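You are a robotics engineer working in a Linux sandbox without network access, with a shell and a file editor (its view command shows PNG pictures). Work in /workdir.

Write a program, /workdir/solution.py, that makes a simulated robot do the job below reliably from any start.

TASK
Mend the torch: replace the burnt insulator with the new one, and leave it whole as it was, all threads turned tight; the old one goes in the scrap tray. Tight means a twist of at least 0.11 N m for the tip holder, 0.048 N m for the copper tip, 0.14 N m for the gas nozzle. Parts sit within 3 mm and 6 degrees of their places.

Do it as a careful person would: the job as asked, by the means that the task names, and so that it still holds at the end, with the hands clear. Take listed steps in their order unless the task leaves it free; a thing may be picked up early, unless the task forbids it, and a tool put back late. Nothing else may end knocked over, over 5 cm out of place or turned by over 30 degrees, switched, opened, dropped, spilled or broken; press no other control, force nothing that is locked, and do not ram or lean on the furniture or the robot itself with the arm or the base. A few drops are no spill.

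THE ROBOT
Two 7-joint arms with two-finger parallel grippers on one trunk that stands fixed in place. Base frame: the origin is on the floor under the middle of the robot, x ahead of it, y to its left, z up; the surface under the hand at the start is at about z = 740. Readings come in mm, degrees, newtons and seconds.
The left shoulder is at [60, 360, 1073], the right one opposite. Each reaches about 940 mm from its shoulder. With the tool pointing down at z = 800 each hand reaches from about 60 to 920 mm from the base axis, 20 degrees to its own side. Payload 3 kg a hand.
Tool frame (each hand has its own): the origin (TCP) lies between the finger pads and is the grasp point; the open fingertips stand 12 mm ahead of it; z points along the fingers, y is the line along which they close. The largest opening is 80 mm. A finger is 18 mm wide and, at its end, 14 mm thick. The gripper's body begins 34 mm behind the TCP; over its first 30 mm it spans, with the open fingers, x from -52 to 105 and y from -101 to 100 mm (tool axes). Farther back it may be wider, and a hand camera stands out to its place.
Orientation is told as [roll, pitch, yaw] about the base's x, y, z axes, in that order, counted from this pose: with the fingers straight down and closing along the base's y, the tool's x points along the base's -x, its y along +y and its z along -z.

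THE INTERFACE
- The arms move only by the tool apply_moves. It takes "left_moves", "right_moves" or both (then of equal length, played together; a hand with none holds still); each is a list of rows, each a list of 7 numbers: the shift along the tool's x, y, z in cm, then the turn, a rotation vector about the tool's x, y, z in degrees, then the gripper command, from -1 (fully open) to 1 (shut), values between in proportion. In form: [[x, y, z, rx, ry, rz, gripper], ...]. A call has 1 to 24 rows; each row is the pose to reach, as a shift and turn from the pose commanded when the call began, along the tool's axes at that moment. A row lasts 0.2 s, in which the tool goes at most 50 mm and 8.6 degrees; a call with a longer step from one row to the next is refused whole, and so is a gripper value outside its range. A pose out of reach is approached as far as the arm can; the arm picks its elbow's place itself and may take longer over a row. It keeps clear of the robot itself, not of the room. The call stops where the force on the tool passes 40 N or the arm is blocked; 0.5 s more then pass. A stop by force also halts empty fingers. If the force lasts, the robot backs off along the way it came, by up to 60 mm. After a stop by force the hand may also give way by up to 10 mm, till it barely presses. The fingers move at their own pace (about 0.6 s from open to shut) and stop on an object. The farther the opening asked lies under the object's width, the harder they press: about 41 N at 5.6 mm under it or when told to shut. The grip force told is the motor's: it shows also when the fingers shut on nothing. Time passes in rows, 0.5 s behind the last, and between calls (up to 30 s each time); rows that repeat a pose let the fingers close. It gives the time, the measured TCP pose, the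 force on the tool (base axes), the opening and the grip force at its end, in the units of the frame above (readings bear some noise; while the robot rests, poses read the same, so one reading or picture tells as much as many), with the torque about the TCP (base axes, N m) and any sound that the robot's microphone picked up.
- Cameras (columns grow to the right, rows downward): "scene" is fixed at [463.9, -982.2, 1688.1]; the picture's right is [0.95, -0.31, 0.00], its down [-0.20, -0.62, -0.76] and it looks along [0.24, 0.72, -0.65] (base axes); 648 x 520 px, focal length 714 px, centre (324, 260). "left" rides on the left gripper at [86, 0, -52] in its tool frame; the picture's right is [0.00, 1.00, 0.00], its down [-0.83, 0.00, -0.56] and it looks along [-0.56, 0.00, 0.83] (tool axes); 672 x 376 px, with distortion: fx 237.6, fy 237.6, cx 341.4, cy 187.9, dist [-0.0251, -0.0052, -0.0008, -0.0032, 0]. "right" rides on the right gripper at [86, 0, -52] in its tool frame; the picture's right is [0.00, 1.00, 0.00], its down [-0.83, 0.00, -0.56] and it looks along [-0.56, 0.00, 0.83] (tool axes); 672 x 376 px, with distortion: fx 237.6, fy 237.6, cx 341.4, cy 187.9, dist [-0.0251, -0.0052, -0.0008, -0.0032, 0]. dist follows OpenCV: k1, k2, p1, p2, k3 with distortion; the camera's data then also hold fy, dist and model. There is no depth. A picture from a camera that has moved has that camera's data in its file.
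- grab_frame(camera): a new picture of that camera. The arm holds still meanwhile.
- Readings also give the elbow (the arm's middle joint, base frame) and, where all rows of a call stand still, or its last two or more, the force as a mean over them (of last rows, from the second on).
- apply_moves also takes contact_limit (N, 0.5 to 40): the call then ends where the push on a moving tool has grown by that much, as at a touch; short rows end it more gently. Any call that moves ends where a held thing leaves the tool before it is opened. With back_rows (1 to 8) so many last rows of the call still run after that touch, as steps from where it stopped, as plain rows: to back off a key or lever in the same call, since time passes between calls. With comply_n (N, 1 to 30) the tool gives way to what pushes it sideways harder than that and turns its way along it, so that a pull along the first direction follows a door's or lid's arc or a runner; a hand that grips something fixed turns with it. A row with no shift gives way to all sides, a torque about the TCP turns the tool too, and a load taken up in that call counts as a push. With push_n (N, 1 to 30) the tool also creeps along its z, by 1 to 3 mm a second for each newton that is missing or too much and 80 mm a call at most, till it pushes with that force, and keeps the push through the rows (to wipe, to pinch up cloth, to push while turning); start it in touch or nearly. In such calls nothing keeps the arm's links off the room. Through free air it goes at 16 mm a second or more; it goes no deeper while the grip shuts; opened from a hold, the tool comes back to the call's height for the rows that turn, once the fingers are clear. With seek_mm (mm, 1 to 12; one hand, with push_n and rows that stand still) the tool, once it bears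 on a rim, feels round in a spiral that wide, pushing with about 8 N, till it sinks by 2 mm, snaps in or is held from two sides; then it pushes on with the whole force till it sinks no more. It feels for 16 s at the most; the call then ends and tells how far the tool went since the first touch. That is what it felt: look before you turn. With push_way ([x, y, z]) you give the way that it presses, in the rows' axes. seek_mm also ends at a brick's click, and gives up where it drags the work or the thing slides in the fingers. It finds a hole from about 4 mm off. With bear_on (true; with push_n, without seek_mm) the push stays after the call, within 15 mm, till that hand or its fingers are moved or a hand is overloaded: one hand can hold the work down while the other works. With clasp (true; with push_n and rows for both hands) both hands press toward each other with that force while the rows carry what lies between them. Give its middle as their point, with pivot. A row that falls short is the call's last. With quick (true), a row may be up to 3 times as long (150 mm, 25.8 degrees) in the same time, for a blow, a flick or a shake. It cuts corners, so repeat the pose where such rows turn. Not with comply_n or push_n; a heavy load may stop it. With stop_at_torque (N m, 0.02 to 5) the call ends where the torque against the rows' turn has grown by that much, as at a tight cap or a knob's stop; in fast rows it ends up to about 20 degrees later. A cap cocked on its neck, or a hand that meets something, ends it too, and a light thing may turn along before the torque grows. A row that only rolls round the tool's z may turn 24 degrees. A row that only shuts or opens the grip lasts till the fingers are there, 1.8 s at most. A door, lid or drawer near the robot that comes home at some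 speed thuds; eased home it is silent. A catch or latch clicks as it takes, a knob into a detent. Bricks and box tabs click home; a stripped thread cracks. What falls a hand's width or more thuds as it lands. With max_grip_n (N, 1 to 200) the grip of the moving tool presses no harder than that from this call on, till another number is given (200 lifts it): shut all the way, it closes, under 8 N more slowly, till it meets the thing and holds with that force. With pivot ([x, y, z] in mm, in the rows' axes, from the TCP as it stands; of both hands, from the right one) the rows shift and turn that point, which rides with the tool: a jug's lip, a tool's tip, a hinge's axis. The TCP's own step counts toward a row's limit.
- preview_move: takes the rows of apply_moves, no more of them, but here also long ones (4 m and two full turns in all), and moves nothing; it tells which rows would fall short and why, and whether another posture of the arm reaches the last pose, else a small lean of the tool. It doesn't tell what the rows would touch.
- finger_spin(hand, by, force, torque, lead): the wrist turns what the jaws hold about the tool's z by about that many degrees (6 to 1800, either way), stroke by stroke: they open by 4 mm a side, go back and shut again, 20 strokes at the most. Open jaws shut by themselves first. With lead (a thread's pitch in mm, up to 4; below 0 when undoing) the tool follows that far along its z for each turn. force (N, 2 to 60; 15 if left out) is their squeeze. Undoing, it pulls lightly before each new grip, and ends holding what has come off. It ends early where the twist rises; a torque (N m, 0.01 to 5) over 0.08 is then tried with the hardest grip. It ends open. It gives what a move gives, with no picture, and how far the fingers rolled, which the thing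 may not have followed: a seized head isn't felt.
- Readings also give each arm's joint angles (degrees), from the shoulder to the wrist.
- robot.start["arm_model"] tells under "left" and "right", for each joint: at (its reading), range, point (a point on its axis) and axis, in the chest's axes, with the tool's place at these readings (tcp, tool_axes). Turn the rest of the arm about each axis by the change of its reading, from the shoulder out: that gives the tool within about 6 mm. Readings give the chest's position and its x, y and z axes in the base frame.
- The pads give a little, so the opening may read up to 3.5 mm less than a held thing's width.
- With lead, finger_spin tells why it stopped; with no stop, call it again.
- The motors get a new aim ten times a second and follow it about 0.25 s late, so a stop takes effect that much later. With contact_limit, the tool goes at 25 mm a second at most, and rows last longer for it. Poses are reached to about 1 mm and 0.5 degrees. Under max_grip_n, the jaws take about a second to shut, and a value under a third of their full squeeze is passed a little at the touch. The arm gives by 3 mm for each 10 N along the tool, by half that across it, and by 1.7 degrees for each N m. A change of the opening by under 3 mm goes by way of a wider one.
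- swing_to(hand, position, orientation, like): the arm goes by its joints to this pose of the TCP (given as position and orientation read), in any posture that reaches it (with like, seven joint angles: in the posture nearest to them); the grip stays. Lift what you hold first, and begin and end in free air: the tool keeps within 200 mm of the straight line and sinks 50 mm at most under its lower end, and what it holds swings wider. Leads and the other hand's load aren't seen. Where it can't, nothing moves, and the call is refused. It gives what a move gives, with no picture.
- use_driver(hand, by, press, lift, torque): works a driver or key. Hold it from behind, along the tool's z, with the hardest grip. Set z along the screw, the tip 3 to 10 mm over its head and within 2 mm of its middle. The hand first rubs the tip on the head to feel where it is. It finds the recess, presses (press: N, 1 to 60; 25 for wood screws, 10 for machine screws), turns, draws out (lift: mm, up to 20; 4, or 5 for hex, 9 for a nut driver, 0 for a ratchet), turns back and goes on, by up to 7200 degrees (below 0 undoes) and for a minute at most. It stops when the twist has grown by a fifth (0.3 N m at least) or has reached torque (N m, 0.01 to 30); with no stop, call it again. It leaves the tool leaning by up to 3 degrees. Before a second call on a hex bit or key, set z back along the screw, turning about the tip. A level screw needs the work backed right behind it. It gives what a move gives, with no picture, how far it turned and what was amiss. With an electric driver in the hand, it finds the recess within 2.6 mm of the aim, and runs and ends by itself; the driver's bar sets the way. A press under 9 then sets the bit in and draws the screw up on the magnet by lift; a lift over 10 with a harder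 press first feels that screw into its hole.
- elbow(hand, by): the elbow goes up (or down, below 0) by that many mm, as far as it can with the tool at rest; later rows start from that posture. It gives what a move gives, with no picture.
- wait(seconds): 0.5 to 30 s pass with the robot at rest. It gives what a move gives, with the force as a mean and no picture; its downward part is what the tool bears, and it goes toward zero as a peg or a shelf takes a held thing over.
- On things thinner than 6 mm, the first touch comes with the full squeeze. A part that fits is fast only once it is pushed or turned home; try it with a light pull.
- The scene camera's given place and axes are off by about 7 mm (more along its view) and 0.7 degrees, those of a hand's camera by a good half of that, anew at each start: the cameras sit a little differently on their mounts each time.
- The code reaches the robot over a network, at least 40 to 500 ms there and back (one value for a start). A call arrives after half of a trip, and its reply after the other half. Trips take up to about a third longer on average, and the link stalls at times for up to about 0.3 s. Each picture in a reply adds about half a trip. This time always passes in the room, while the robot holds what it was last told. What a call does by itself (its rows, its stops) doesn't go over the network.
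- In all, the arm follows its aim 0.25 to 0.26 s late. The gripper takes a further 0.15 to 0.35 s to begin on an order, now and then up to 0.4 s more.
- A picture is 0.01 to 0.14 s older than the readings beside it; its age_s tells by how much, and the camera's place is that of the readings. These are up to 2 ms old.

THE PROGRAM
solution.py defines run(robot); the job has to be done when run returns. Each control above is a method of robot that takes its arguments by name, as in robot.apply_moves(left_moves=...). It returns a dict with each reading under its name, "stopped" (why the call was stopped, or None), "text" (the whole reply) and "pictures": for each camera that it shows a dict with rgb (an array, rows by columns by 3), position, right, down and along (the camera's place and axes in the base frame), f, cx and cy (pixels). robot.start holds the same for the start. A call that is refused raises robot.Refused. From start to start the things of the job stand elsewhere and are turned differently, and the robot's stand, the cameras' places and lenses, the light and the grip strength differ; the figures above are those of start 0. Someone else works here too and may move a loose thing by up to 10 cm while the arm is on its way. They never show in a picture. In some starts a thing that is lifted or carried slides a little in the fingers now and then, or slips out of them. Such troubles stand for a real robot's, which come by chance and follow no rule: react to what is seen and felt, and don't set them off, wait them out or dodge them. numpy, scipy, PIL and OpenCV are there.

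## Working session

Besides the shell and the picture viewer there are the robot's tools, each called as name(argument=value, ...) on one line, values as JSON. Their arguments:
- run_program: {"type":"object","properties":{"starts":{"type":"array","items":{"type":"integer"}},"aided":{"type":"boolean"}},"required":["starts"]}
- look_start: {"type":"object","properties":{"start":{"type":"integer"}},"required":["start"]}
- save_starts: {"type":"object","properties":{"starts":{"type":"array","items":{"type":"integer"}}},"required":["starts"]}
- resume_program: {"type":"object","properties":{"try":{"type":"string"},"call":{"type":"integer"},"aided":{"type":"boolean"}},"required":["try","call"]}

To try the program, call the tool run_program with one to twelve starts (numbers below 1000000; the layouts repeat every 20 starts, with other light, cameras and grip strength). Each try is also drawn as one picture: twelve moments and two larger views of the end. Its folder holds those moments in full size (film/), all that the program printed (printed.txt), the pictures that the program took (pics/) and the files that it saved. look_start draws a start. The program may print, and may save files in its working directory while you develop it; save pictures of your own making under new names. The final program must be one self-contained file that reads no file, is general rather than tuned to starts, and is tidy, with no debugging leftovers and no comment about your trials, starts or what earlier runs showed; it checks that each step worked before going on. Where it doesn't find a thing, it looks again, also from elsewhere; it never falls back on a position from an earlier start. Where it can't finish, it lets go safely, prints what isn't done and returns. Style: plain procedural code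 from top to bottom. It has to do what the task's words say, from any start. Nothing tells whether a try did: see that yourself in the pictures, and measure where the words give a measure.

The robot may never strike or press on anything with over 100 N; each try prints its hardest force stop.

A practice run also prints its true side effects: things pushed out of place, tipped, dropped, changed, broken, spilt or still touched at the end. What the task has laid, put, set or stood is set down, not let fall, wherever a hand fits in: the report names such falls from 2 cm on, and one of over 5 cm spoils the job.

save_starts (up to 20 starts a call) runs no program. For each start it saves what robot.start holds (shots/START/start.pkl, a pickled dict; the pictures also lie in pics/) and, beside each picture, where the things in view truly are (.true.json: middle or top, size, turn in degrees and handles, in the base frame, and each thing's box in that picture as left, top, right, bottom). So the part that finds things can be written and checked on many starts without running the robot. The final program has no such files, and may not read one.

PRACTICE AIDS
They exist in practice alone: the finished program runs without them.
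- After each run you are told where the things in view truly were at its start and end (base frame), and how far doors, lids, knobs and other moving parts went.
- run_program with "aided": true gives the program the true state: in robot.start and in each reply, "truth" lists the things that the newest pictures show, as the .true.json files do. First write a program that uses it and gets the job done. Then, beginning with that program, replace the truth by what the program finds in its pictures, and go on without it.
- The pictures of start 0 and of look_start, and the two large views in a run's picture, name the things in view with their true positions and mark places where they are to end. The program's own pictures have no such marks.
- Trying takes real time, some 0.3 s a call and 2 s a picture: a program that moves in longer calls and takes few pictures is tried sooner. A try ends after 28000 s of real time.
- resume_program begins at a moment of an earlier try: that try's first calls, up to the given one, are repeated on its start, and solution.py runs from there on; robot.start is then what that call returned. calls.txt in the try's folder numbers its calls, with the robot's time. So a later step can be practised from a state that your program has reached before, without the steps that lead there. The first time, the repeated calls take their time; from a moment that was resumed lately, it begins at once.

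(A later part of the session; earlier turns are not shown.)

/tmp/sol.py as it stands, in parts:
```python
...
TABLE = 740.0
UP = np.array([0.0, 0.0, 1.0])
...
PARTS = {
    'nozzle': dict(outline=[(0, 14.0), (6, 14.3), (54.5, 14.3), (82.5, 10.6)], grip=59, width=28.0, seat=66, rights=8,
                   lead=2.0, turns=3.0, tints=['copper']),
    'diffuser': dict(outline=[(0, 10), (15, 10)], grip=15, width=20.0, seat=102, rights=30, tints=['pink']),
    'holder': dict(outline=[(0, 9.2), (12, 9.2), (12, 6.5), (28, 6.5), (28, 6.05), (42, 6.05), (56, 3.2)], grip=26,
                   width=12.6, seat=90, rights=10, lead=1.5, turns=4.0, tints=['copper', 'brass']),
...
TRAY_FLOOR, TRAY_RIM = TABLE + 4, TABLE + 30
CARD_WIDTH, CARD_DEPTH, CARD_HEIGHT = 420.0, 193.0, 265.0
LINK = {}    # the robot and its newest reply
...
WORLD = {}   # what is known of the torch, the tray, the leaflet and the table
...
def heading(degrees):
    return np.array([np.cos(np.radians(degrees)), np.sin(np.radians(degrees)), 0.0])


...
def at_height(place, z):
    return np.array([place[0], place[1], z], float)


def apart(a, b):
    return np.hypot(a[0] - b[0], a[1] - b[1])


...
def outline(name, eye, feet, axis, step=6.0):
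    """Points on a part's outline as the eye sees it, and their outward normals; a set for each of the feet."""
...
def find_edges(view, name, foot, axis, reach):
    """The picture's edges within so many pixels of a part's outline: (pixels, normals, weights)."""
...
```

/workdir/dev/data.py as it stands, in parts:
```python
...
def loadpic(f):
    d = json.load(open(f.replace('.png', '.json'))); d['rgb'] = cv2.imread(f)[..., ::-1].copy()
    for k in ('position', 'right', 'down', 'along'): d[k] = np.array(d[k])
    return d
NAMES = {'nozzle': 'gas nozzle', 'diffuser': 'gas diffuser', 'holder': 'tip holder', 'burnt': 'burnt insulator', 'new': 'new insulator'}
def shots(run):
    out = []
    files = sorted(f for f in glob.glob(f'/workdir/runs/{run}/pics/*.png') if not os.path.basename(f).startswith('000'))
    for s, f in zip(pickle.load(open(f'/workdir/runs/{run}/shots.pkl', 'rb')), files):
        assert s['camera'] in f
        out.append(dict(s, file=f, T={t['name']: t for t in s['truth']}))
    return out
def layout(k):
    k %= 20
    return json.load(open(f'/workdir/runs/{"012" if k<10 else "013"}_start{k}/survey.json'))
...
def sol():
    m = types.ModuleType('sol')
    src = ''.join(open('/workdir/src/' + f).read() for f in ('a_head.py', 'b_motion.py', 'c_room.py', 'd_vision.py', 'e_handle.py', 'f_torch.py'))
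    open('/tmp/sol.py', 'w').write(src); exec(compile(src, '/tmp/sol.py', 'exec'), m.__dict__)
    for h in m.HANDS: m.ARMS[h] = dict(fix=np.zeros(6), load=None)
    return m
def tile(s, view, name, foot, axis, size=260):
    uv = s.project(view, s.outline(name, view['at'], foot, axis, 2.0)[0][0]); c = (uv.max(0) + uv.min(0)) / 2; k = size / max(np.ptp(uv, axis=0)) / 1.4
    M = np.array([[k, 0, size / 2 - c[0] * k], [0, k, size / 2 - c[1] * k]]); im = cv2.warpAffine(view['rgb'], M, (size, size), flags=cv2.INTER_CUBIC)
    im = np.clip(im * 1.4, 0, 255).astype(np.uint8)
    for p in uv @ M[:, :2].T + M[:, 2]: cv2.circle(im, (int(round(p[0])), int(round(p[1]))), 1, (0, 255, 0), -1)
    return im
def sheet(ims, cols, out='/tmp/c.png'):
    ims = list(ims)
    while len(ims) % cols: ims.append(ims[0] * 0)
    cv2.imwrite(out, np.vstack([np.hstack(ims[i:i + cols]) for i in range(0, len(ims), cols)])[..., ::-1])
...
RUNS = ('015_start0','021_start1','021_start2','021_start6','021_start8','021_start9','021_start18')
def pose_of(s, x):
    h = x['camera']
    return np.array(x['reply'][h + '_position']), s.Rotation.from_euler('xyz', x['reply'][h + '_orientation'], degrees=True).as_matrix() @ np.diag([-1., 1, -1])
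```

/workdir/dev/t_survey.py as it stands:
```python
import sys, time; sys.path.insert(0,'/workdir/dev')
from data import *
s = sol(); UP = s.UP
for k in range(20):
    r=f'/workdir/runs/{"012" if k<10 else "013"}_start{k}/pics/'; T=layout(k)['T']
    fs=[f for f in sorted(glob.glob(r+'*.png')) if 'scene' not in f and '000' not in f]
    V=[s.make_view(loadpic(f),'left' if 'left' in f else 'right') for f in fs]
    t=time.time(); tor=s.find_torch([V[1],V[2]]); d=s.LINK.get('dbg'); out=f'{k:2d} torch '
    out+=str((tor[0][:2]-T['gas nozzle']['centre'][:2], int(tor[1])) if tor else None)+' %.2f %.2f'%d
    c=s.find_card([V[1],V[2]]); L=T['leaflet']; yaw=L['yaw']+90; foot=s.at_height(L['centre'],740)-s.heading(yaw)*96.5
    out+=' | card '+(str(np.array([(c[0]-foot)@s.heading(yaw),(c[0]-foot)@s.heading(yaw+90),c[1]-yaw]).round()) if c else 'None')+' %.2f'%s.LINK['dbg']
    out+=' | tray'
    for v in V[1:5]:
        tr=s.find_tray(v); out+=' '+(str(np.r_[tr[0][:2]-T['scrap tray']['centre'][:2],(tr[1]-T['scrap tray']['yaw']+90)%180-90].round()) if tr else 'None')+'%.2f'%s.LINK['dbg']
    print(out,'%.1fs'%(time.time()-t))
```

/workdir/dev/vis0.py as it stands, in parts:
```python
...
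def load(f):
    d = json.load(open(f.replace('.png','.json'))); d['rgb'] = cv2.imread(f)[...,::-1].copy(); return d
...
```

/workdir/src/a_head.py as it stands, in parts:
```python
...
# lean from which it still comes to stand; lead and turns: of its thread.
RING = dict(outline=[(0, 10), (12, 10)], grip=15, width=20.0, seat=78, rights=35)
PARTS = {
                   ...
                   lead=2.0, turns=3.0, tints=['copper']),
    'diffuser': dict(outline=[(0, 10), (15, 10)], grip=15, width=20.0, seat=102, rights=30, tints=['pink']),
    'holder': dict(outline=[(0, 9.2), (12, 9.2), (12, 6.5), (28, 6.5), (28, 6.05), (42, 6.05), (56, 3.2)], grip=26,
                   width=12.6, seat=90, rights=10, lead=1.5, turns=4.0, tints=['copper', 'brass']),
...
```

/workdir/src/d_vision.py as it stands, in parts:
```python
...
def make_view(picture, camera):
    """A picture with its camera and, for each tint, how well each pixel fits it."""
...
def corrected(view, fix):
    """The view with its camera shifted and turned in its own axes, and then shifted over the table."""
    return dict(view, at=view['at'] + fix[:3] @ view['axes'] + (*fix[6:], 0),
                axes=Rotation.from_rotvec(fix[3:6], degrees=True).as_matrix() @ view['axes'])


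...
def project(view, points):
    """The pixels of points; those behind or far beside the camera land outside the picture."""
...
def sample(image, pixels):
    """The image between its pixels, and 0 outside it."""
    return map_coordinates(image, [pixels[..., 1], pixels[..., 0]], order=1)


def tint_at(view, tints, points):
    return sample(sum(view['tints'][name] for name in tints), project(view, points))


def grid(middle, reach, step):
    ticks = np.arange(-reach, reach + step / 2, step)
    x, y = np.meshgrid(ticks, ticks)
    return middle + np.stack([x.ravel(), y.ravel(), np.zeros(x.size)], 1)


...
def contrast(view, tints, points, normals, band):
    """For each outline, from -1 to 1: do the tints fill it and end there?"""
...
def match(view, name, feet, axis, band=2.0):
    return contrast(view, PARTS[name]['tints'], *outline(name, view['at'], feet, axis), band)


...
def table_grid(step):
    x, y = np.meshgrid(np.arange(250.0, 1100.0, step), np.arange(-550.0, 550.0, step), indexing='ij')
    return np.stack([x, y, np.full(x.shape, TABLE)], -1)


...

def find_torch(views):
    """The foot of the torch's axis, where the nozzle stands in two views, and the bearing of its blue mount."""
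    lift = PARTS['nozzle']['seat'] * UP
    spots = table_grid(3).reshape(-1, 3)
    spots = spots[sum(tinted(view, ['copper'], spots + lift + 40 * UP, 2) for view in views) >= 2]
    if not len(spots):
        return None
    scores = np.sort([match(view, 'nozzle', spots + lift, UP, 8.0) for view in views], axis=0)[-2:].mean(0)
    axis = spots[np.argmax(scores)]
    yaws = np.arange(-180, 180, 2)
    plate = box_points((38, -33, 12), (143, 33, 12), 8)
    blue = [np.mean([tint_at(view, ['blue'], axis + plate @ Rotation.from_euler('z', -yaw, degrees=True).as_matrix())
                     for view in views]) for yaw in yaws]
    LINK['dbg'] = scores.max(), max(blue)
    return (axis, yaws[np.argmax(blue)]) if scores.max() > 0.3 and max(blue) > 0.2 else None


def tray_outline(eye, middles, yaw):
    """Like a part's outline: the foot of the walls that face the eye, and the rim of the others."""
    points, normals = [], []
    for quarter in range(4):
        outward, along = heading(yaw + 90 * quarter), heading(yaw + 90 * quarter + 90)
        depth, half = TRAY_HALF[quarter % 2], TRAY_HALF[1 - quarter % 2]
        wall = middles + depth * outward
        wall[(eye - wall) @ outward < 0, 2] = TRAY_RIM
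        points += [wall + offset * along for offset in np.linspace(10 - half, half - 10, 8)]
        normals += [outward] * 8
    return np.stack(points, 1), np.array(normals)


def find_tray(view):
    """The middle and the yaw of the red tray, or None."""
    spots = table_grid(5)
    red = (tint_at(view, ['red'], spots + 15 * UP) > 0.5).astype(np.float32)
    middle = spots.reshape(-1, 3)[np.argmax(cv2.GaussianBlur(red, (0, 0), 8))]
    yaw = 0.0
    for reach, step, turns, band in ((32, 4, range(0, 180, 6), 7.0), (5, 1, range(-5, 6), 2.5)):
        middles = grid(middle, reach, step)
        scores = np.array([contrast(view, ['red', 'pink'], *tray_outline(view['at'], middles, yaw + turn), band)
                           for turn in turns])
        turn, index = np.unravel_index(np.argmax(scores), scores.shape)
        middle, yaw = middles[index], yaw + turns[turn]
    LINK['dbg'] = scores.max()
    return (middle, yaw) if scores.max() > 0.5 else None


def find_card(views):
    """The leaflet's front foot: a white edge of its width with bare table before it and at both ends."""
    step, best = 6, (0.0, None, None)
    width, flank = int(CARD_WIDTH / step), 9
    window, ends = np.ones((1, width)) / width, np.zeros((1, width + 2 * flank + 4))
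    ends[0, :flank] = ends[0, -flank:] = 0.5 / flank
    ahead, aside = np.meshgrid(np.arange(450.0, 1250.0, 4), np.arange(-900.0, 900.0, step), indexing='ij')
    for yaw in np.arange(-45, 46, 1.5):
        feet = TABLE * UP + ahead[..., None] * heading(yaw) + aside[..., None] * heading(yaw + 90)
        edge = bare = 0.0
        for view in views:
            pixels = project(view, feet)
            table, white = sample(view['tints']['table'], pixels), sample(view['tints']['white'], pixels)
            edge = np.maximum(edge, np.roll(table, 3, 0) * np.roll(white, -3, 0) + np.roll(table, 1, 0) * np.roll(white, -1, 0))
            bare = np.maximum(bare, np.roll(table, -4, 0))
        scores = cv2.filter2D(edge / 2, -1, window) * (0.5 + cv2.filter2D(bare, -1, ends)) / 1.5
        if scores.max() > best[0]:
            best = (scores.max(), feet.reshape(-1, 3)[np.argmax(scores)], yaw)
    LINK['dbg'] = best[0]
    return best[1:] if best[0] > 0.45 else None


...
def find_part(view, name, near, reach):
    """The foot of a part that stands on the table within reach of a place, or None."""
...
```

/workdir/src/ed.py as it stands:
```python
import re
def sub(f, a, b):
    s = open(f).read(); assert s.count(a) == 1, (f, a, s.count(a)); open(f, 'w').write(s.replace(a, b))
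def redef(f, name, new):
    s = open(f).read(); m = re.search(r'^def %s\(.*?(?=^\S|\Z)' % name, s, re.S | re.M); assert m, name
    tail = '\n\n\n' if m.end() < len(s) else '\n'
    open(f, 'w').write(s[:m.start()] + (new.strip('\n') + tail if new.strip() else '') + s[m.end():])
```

View /tmp/c.png

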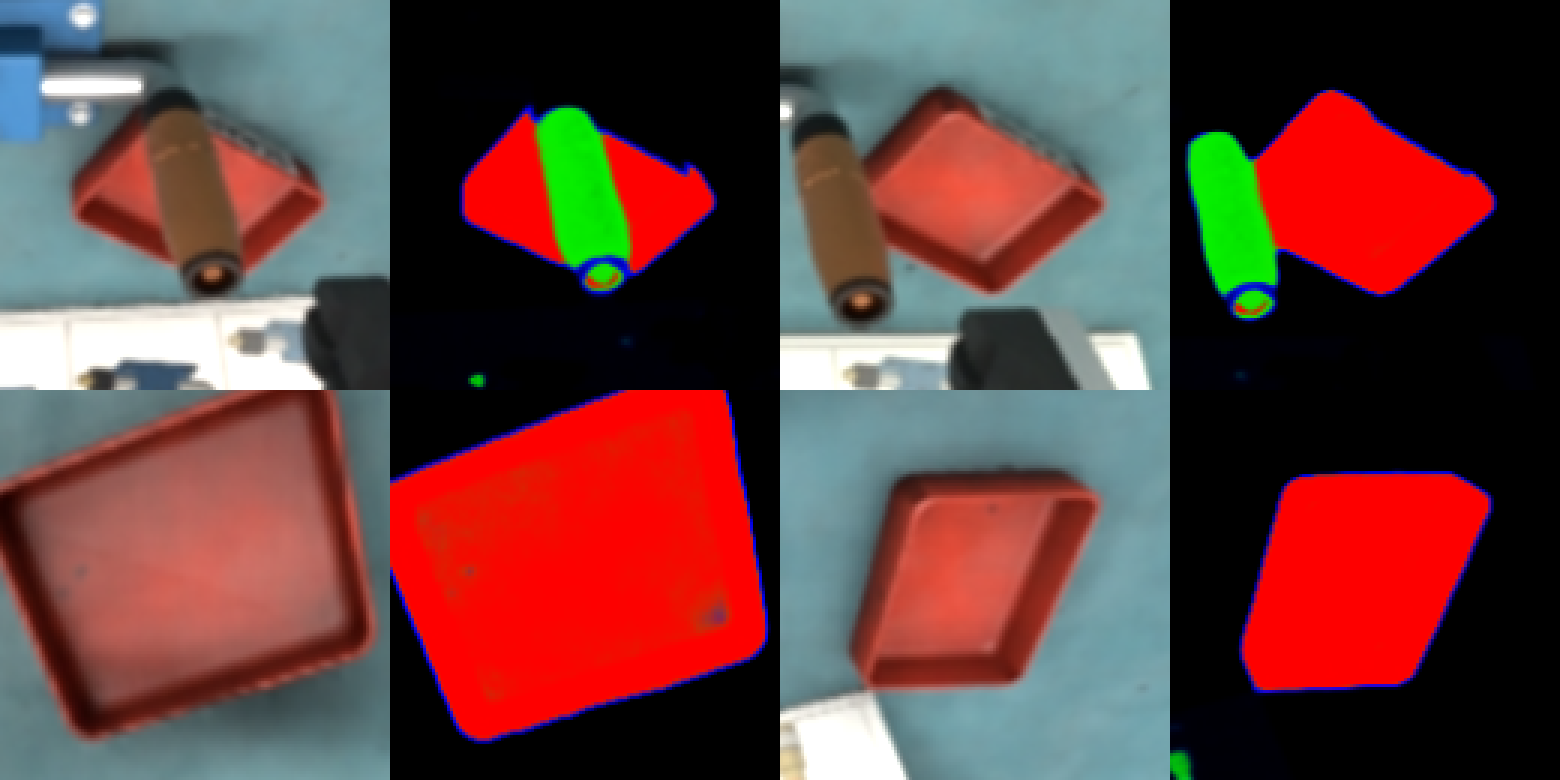

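```bash
cd /workdir/src; python - <<'E'
from ed import *
sub('d_vision.py',"""        wall[(eye - wall) @ outward < 0, 2] = TRAY_RIM
""","""        wall += np.where(((eye - wall) @ outward > 0)[:, None], -4 * outward, (TRAY_RIM - TABLE) * UP)
""")
redef('d_vision.py','find_tray','''
def find_tray(views):
    """The middle and the yaw of the red tray, or None."""
    spots = table_grid(5)
    red = best_two([tint_at(view, ['red'], spots + 15 * UP) for view in views])
    middle, yaw = spots.reshape(-1, 3)[np.argmax(cv2.GaussianBlur(red, (0, 0), 8))], 0.0
    for reach, step, turns, band in ((32, 4, range(0, 180, 6), 7.0), (5, 1, range(-5, 6), 2.5)):
        middles = grid(middle, reach, step)
        scores = best_two([[contrast(view, ['red', 'pink'], *tray_outline(view['at'], middles, yaw + turn), band)
                            for turn in turns] for view in views])
        turn, index = np.unravel_index(np.argmax(scores), scores.shape)
        middle, yaw = middles[index], yaw + turns[turn]
    LINK['dbg'] = scores.max()
    return (middle, yaw) if scores.max() > 0.5 else None
''')
sub('d_vision.py',"def find_torch(views):",'''def best_two(scores):
    """The mean of the two views that score best: in the others the thing may be hidden."""
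    return np.sort(scores, axis=0)[-2:].mean(0)


def find_torch(views):''')
sub('d_vision.py',"np.sort([match(view, 'nozzle', spots + lift, UP, 8.0) for view in views], axis=0)[-2:].mean(0)","best_two([match(view, 'nozzle', spots + lift, UP, 8.0) for view in views])")
redef('d_vision.py','find_card','''
def find_card(views):
    """The leaflet's front foot and yaw: a white edge of its width, with bare table before it and at both ends."""
    step, best = 6, (0.0, None, None)
    ahead, aside = np.meshgrid(np.arange(450.0, 1250.0, 4), np.arange(-900.0, 900.0, step), indexing='ij')
    end = int((CARD_WIDTH / 2 + 40) / step)
    for yaw in np.arange(-45, 46, 1.5):
        feet = TABLE * UP + ahead[..., None] * heading(yaw) + aside[..., None] * heading(yaw + 90)
        edge = bare = 0.0
        for view in views:
            pixels = project(view, feet)
            table, white = sample(view['tints']['table'], pixels), sample(view['tints']['white'], pixels)
            edge = np.maximum(edge, sum(np.roll(table, rows, 0) * np.roll(white, -rows, 0) for rows in (1, 3)) / 2)
            bare = np.maximum(bare, np.roll(table, -4, 0))
        bare = 0.3 + 0.7 * cv2.blur(bare, (9, 1))
        scores = cv2.blur(edge, (int(CARD_WIDTH / step), 1)) * np.roll(bare, end, 1) * np.roll(bare, -end, 1)
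        if scores.max() > best[0]:
            best = (scores.max(), feet.reshape(-1, 3)[np.argmax(scores)], yaw)
    LINK['dbg'] = best[0]
    return best[1:] if best[0] > 0.4 else None
''')
E
cd ..; sed -i 's/for v in V\[1:5\]:/for v in (V[2:3],V[3:4],V[2:6]):/' dev/t_survey.py; python dev/t_survey.py | cut -d'|' -f2,3
```

```text
 card [  4. -14.  -2.] 0.63 | tray [-1. -8.  0.]0.93 [ 0. -8.  0.]0.93 [ 0. -7.  0.]0.94 2.5s
 card [-3. -2.  0.] 0.83 | tray [-2. -2.  0.]0.73 [ 0. -1.  0.]0.96 [0. 1. 0.]0.97 2.5s
 card [-1. -4.  0.] 0.80 | tray [-7. -2. -1.]0.83 [-10.  -2.  -1.]0.58 [-7. -2.  0.]0.91 2.7s
 card [213. 420.   4.] 0.72 | tray [ 2. -2.  0.]0.70 [ 1. -3.  0.]0.86 [ 3. -1.  0.]0.89 2.6s
 card [-1. -6.  0.] 0.69 | tray [-3. -1. -1.]0.96 [-3. -1.  2.]0.90 [-3. -1.  0.]0.98 2.6s
 card [-3.  3. -2.] 0.73 | tray [-3. -5.  1.]0.79 [ 0. -6.  0.]0.79 [ 0. -5.  0.]0.84 2.5s
 card [-2. -2.  0.] 0.83 | tray [-4. -3.  2.]0.92 [-4. -4.  0.]0.88 [-4. -2.  0.]0.99 2.7s
 card [ 4. 10. -0.] 0.80 | tray [ 2.  0. -1.]0.81 [ 0.  2. -1.]0.83 [ 1.  3. -3.]0.91 2.5s
 card [-2. -1. -0.] 0.80 | tray [ 4. -5. -1.]0.95 [ 6. -6.  0.]0.96 [ 5. -6.  0.]0.97 2.4s
 card [-5. -8.  0.] 0.83 | tray [-4. -8.  0.]0.94 [-3. -8.  0.]0.98 [-4. -8.  0.]0.95 2.5s
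 card [-10.   1.   0.] 0.79 | tray [2. 0. 0.]0.89 [0. 1. 1.]0.72 [ 0.  0. -1.]0.85 2.5s
 card [-6.  5. -2.] 0.89 | tray [-7. -1. -1.]0.94 [-7. -3.  0.]0.96 [-7. -3.  0.]0.94 2.6s
 card [-9. -3. -0.] 0.92 | tray [-7.  3. -1.]0.96 [-6.  3. -1.]0.99 [-6.  3. -1.]0.96 2.7s
 card [  6. -37.   4.] 0.74 | tray [ 1. -6.  0.]0.64 [-4.  0. -2.]0.55 [-5. -1. -2.]0.54 2.7s
 card [ 9.  9. -0.] 0.92 | tray [ 4.  5. -1.]0.63 [ 6.  7. -3.]0.60 [ 4.  5. -1.]0.66 2.9s
 card [-5.  4.  2.] 0.64 | tray [-5.  0.  1.]0.55 [-4.  0. -1.]0.54 [-4.  0.  0.]0.54 2.6s
 card [ 3. -7.  1.] 0.73 | tray [ 2. -2.  1.]0.70 [ 2. -4.  0.]0.77 [ 0. -3.  1.]0.79 2.5s
 card [ 0.  0. -1.] 0.92 | tray [ 0. -2. -1.]0.92 [ 0. -2. -1.]0.97 [ 0. -3. -1.]0.98 2.5s
 card [4. 1. 0.] 0.88 | tray [-1. -7.  0.]0.84 [ 2. -6.  1.]0.54 [-1. -7.  1.]0.73 2.4s
 card [ 2. -3. -1.] 0.91 | tray [ 0. -3. -1.]0.73 [-2.  3.  0.]0.74 [-1. -1.  0.]0.81 2.4s
```

```bash
cd /workdir/src; python - <<'E'
from ed import *
sub('d_vision.py',"scores = cv2.blur(edge, (int(CARD_WIDTH / step), 1)) * np.roll(bare, end, 1) * np.roll(bare, -end, 1)","scores = (cv2.blur(edge, (int(CARD_WIDTH / step), 1)) * np.roll(bare, end, 1) * np.roll(bare, -end, 1))[:-4]")
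E
cd ..; python dev/t_survey.py | cut -d'|' -f2 | tr '\n' ' '
cat > dev/t_hover.py <<'E'
import sys, time; sys.path.insert(0,'/workdir/dev')
from data import *
s = sol(); UP = s.UP; FIX=pickle.load(open('/tmp/fix.pkl','rb')); ims=[]
for r in RUNS:
    A=shots(r); h=A[-1]['camera']; s.WORLD.clear(); s.WORLD.update(axis=A[-1]['axis'],mount=-90.)
    order=iter(['nozzle','diffuser','holder'])
    for x in A:
        if not x['where'].startswith('shoot<sight<') or x['camera']!=h: continue
        s.WORLD['stack']=x['stack']
        v=s.corrected(s.make_view(loadpic(x['file']),h),FIX[r]); p,R=pose_of(s,x)
        name=min((n for n in NAMES if NAMES[n] in x['T']),key=lambda n:s.apart(x['T'][NAMES[n]]['centre'],p))
        c=s.at_height(x['T'][NAMES[name]]['centre'],740); t=time.time()
        f=s.find_part(v,name,s.at_height(p,740),120)
        print(r,x['n'],x['where'][12:],name,None if f is None else (f-c)[:2], None if f is None else (R.T@(f-s.at_height(x['arm']['place'],740)))[:2], np.array(s.LINK['dbg']),'%.1fs'%(time.time()-t))
        if f is not None: ims.append(tile(s,v,name,f,UP,200))
sheet(ims[:45],9)
E
python dev/t_hover.py
```

```text
 card [  4. -14.  -2.] 0.63   card [-3. -2.  0.] 0.83   card [-1. -4.  0.] 0.80   card [  2. -61.   4.] 0.60   card [-1. -6.  0.] 0.69   card [-3.  3. -2.] 0.73   card [-2. -2.  0.] 0.83   card [ 4. 10. -0.] 0.80   card [-2. -1. -0.] 0.80   card [-5. -8.  0.] 0.83   card [-10.   1.   0.] 0.79   card [-6.  5. -2.] 0.89   card [-9. -3. -0.] 0.92   card [  6. -37.   4.] 0.74   card [ 9.  9. -0.] 0.92   card [-5.  4.  2.] 0.64   card [ 3. -7.  1.] 0.73   card [ 0.  0. -1.] 0.92   card [4. 1. 0.] 0.88   card [ 2. -3. -1.] 0.91  015_start0 50 park nozzle [ 0.05 -0.06] [-0.97 -0.25] [0.7  0.96] 0.1s
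015_start0 72 park diffuser [-0.07 -0.92] [1.02 0.64] [0.95 0.96] 0.1s
015_start0 104 park holder [ 1.   -0.12] [ 0.82 -1.16] [0.9 0.7] 0.1s
015_start0 122 park burnt [-0.04 -0.81] [ 0.6  -0.33] [0.99 0.98] 0.1s
015_start0 154 pick_up new [-0.52 -0.37] [ 0.45 -0.45] [0.96 0.9 ] 0.1s
015_start0 180 pick_up holder [ 1.13 -0.5 ] [-0.99 -0.74] [0.91 0.7 ] 0.1s
015_start0 225 pick_up diffuser [ 0.36 -0.65] [ 0.14 -0.73] [0.95 0.96] 0.1s
015_start0 246 pick_up nozzle [ 0.3  -0.11] [-0.22 -0.23] [0.7  0.97] 0.1s
021_start1 45 park nozzle [0.55 0.39] [-0.32  1.49] [0.67 0.96] 0.1s
021_start1 61 park diffuser [-0.17  0.71] [0.44 1.33] [0.95 0.93] 0.1s
021_start1 88 park holder [0.7  1.36] [-2.56 -0.16] [0.93 0.72] 0.1s
021_start1 108 pick_up new [-0.23  0.58] [ 0.12 -0.61] [0.93 0.87] 0.1s
021_start1 123 park new [0.08 0.87] [-0.41  0.08] [0.95 0.85] 0.1s
021_start1 126 pick_up new [0.42 1.3 ] [-0.34  1.32] [0.95 0.96] 0.1s
021_start1 145 pick_up holder [0.26 1.22] [-1.01  0.73] [0.94 0.75] 0.1s
021_start1 215 pick_up diffuser [-0.07  0.62] [-0.24  0.57] [0.94 0.93] 0.1s
021_start1 237 pick_up nozzle [0.59 0.54] [-0.68  0.42] [0.7  0.95] 0.1s
021_start2 48 park nozzle [1.1  0.89] [-1.39  0.47] [0.7  0.88] 0.1s
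021_start2 63 park diffuser [-0.03  0.33] [ 0.74 -0.06] [0.95 1.  ] 0.0s
021_start2 90 park holder [0.57 0.19] [-1.61 -0.43] [0.93 0.75] 0.1s
021_start2 109 pick_up new [-0.23  0.3 ] [0.13 0.36] [0.95 0.96] 0.1s
021_start2 128 pick_up holder [0.71 0.15] [-0.61 -0.4 ] [0.93 0.8 ] 0.1s
021_start2 196 pick_up diffuser [0.04 0.17] [-0.05  0.17] [0.95 0.95] 0.0s
021_start2 220 pick_up nozzle [0.58 0.7 ] [-0.89  0.18] [0.71 0.97] 0.1s
021_start6 47 park nozzle [0.02 0.09] [-1.02  0.09] [0.69 0.95] 0.1s
021_start6 62 park diffuser [-1.18 -0.8 ] [0.92 0.86] [0.95 0.98] 0.1s
021_start6 89 park holder [0.26 0.84] [-1.61  0.62] [0.95 0.72] 0.1s
021_start6 107 pick_up new [-0.43 -0.8 ] [ 0.7  -0.57] [0.96 0.98] 0.1s
021_start6 119 park new [-0.3   0.18] [1.19 1.3 ] [0.96 1.  ] 0.1s
021_start6 122 pick_up new [-0.26  0.09] [0.23 0.16] [0.96 0.98] 0.1s
021_start6 139 pick_up holder [0.15 0.88] [-0.61  0.64] [0.92 0.82] 0.1s
021_start6 218 pick_up diffuser [-0.66 -0.49] [0.81 0.18] [0.95 0.91] 0.0s
021_start6 238 pick_up nozzle [0.01 0.04] [-0.04  0.02] [0.7  0.97] 0.1s
021_start8 47 park nozzle [ 0.04 -0.25] [ 0.13 -0.2 ] [0.7  0.92] 0.1s
021_start8 61 park diffuser [ 0.3 -0.4] [-0.21 -0.27] [0.95 0.96] 0.1s
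021_start8 88 park holder [-1.45  0.15] [ 0.98 -0.38] [0.93 0.74] 0.1s
021_start8 107 pick_up new [-0.57 -0.81] [ 0.72 -0.68] [0.96 1.  ] 0.0s
021_start8 124 pick_up holder [-0.18 -0.2 ] [ 0.18 -0.2 ] [0.91 0.78] 0.1s
021_start8 195 pick_up diffuser [ 0.25 -0.65] [ 0.22 -0.66] [0.95 1.  ] 0.0s
021_start8 214 pick_up nozzle [-0.11 -0.26] [ 0.2 -0.2] [0.7  0.97] 0.1s
021_start9 47 park nozzle [-0.01  0.18] [-0.4   0.23] [0.69 0.92] 0.1s
021_start9 62 park diffuser [-0.58 -0.42] [-0.56  0.54] [0.95 0.96] 0.1s
021_start9 89 park holder [0.53 0.15] [-1.    0.38] [0.94 0.78] 0.1s
021_start9 107 pick_up new [ 0.07 -0.65] [0.27 0.6 ] [0.96 0.98] 0.1s
021_start9 124 pick_up holder [ 0.62 -0.03] [-0.39 -0.48] [0.95 0.75] 0.1s
021_start9 200 pick_up diffuser [-0.51 -0.21] [0.52 0.18] [0.95 0.93] 0.0s
021_start9 218 pick_up nozzle [0.16 0.23] [-0.24  0.14] [0.69 0.99] 0.1s
021_start18 47 park nozzle [ 0.1  -0.59] [-0.38  0.12] [0.66 0.95] 0.1s
021_start18 63 park diffuser [ 0.42 -0.72] [-0.34 -0.48] [0.95 0.89] 0.1s
021_start18 90 park holder [ 0.62 -0.4 ] [-1.34 -0.47] [0.9  0.74] 0.1s
021_start18 110 pick_up new [-0.55  0.13] [-0.5   0.21] [0.96 0.9 ] 0.1s
021_start18 126 park new [-0.06  0.14] [-0.02 -0.26] [0.96 0.98] 0.1s
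021_start18 129 pick_up new [ 0.18 -0.15] [-0.23  0.07] [0.96 0.9 ] 0.1s
021_start18 149 pick_up holder [-0.77  0.31] [0.81 0.16] [0.95 0.7 ] 0.1s
021_start18 217 pick_up diffuser [ 0.33 -0.56] [-0.38 -0.53] [0.94 0.91] 0.0s
021_start18 236 pick_up nozzle [ 0.25 -0.58] [-0.46 -0.43] [0.66 0.98] 0.1s
```

View /tmp/c.png

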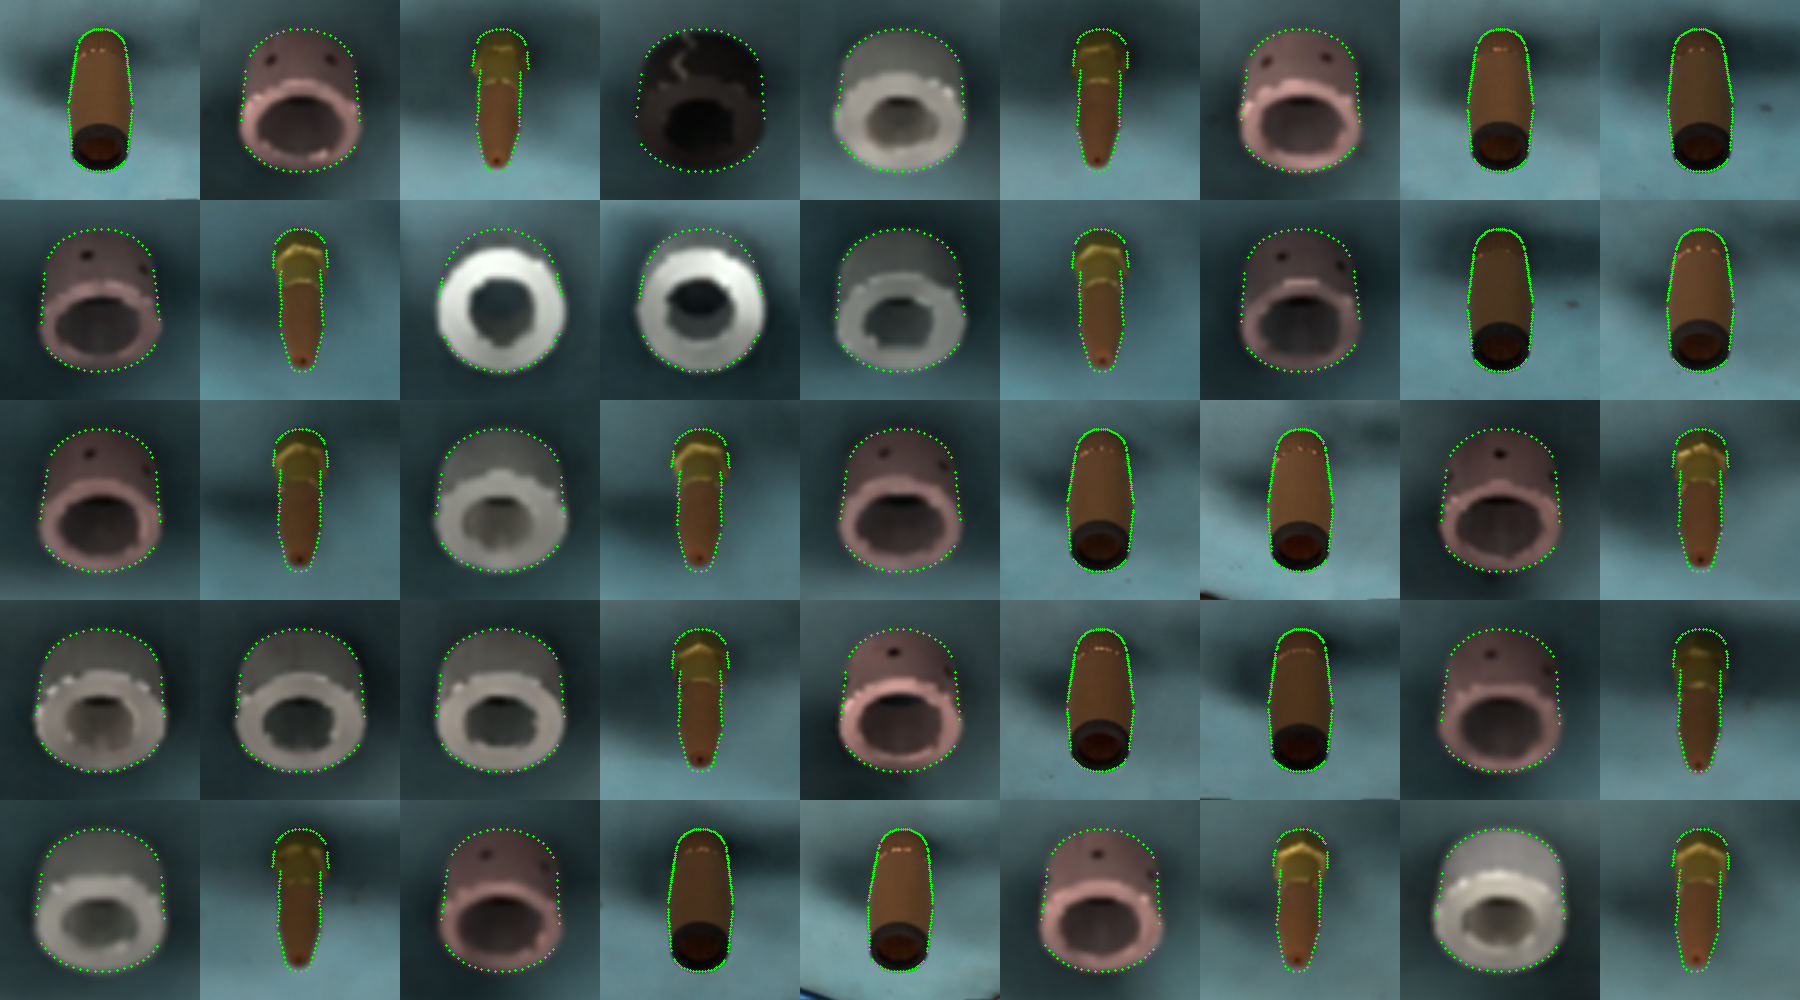

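```bash
cd /workdir; cat > dev/t_dims2.py <<'E'
import sys, time; sys.path.insert(0,'/workdir/dev')
from data import *
from scipy.optimize import least_squares
s = sol(); UP = s.UP; FIX=pickle.load(open('/tmp/fix.pkl','rb'))
MODELS={'holder':(lambda p:[(0,p[0]),(p[1],p[0]),(p[1],p[2]),(28,p[2]),(28,p[3]),(p[4],p[3]),(p[5],p[6])],[9.2,12,6.5,6.05,42,56,3.2]),
 'diffuser':(lambda p:[(0,p[0]),(p[1],p[2])],[10,14.6,10]),'new':(lambda p:[(0,p[0]),(p[1],p[2])],[10,12,10])}
for name,(model,p0) in MODELS.items():
    D=[]
    for r in RUNS:
        A=shots(r); h=A[-1]['camera']
        for x in A:
            if not x['where'].startswith('shoot<sight<') or x['camera']!=h: continue
            p,R=pose_of(s,x)
            if name!=min((n for n in NAMES if NAMES[n] in x['T']),key=lambda n:s.apart(x['T'][NAMES[n]]['centre'],p)): continue
            D.append((s.corrected(s.make_view(loadpic(x['file']),h),FIX[r]),s.at_height(x['T'][NAMES[name]]['centre'],740),R))
    p=np.array(p0,float); F=np.zeros((len(D),2))
    for it in range(4):
        s.PARTS[name]['outline']=model(p)
        E=[s.find_edges(v,name,c+(*f,0),UP,2.5) for (v,c,R),f in zip(D,F)]
        def res(x):
            s.PARTS[name]['outline']=model(x[:len(p)]); out=[]
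            for (v,c,R),f,(px,nn,w) in zip(D,x[len(p):].reshape(-1,2),E):
                q=s.project(v,s.outline(name,v['at'],c+(*f,0),UP,2.0)[0][0])
                if len(q)!=len(px): q=px+5*nn
                out+= [0.8*np.arctan(((q-px)*nn).sum(1)/0.8)*w, f*1.5]
            return np.concatenate(out)
        r=least_squares(res,np.r_[p,F.ravel()],max_nfev=15); p,F=r.x[:len(p)],r.x[len(p):].reshape(-1,2)
    print(name,p,r.cost,np.mean([(R.T@(*f,0))[:2] for (v,c,R),f in zip(D,F)],0),np.std([(R.T@(*f,0))[:2] for (v,c,R),f in zip(D,F)],0))
E
python dev/t_dims2.py
```

```text
holder [ 9.   12.    6.48  6.02 41.99 55.94  3.07] 171.29837764154638 [-0.   -0.01] [0.01 0.06]
diffuser [10.  14.6 10. ] 114.5694928970435 [0. 0.] [0. 0.]
new [10.14 11.45 10.11] 26.40895383285041 [-0.11  0.1 ] [0.31 0.55]
```

```bash
cd /workdir; python - <<'E'
s=open('dev/t_dims2.py').read()
s=s.replace("for name,(model,p0) in MODELS.items():","""src=open('/tmp/sol.py').read(); import re
f=re.search(r'^def outline\\(.*?(?=^def )',src,re.S|re.M).group(0).replace("count = int(round((top - low) / step))","count = 6 if top - low > 1e-3 else 0").replace("max(3, int(4 * radius / step))","(16 if radius > 5 else 6)")
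exec(f,s.__dict__)
for name,(model,p0) in MODELS.items():""").replace("max_nfev=15","max_nfev=25")
open('dev/t_dims2.py','w').write(s)
E
python dev/t_dims2.py
```

```text
holder [ 8.64  0.    6.45  6.07 41.34 54.92  3.14] 76.75922960452063 [-0.12 -0.01] [0.38 0.44]
diffuser [10.05 14.61 10.  ] 28.967257250244916 [-0.03 -0.07] [0.47 0.46]
new [10.13 11.47 10.1 ] 25.04115519881629 [-0.1  0.1] [0.32 0.54]
```

```bash
cd /workdir/src; python - <<'E'
from ed import *
sub('a_head.py',"(28, 6.05), (42, 6.05), (56, 3.2)]","(28, 6.05), (41.4, 6.05), (55.2, 3.15)]")
sub('a_head.py',"outline=[(0, 10), (15, 10)]","outline=[(0, 10.05), (14.6, 10.05)]")
sub('a_head.py',"outline=[(0, 10), (12, 10)]","outline=[(0, 10.1), (11.5, 10.1)]")
E
cd ..; cat > dev/t_tray.py <<'E'
import sys, time; sys.path.insert(0,'/workdir/dev')
from data import *
s = sol(); UP = s.UP; FIX=pickle.load(open('/tmp/fix.pkl','rb')); ims=[]
for r in RUNS:
    A=shots(r); h=A[-1]['camera']; T=layout(int(r.split('start')[1]))['T']
    for x in A:
        if not ('sight_tray' in x['where'] or x['where'].startswith('shoot<scrap')): continue
        v=s.corrected(s.make_view(loadpic(x['file']),h),FIX[r] if x['camera']==h else np.zeros(8))
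        tr=s.find_tray([v]); print(r,x['where'],tr and np.r_[tr[0][:2]-T['scrap tray']['centre'][:2],(tr[1]-T['scrap tray']['yaw']+90)%180-90].round(),'%.2f'%s.LINK['dbg'])
        ims.append(cv2.resize(v['rgb'].clip(0,255).astype(np.uint8),(448,251)))
sheet(ims,4)
E
python dev/t_tray.py
```

```text
015_start0 shoot<sight_tray<scrap [-3.  2.  0.] 0.97
015_start0 shoot<scrap<scrap [-3. -2. -1.] 0.76
021_start1 shoot<sight_tray<scrap [ 0.  0. -1.] 0.94
021_start1 shoot<scrap [-2.  1.  1.] 0.65
021_start2 shoot<sight_tray<scrap [0. 0. 0.] 0.99
021_start2 shoot<scrap [-1.  1.  0.] 0.89
021_start6 shoot<sight_tray<scrap [0. 0. 0.] 0.96
021_start6 shoot<scrap [-1.  3.  1.] 0.66
021_start8 shoot<sight_tray<scrap [-1. -1.  0.] 0.93
021_start8 shoot<scrap [-1.  1.  2.] 0.71
021_start9 shoot<sight_tray<scrap [-1.  1.  0.] 0.99
021_start9 shoot<scrap [-1.  1.  1.] 0.88
021_start18 shoot<sight_tray<scrap [0. 0. 0.] 0.96
021_start18 shoot<scrap [-2. -1. -1.] 0.68
```

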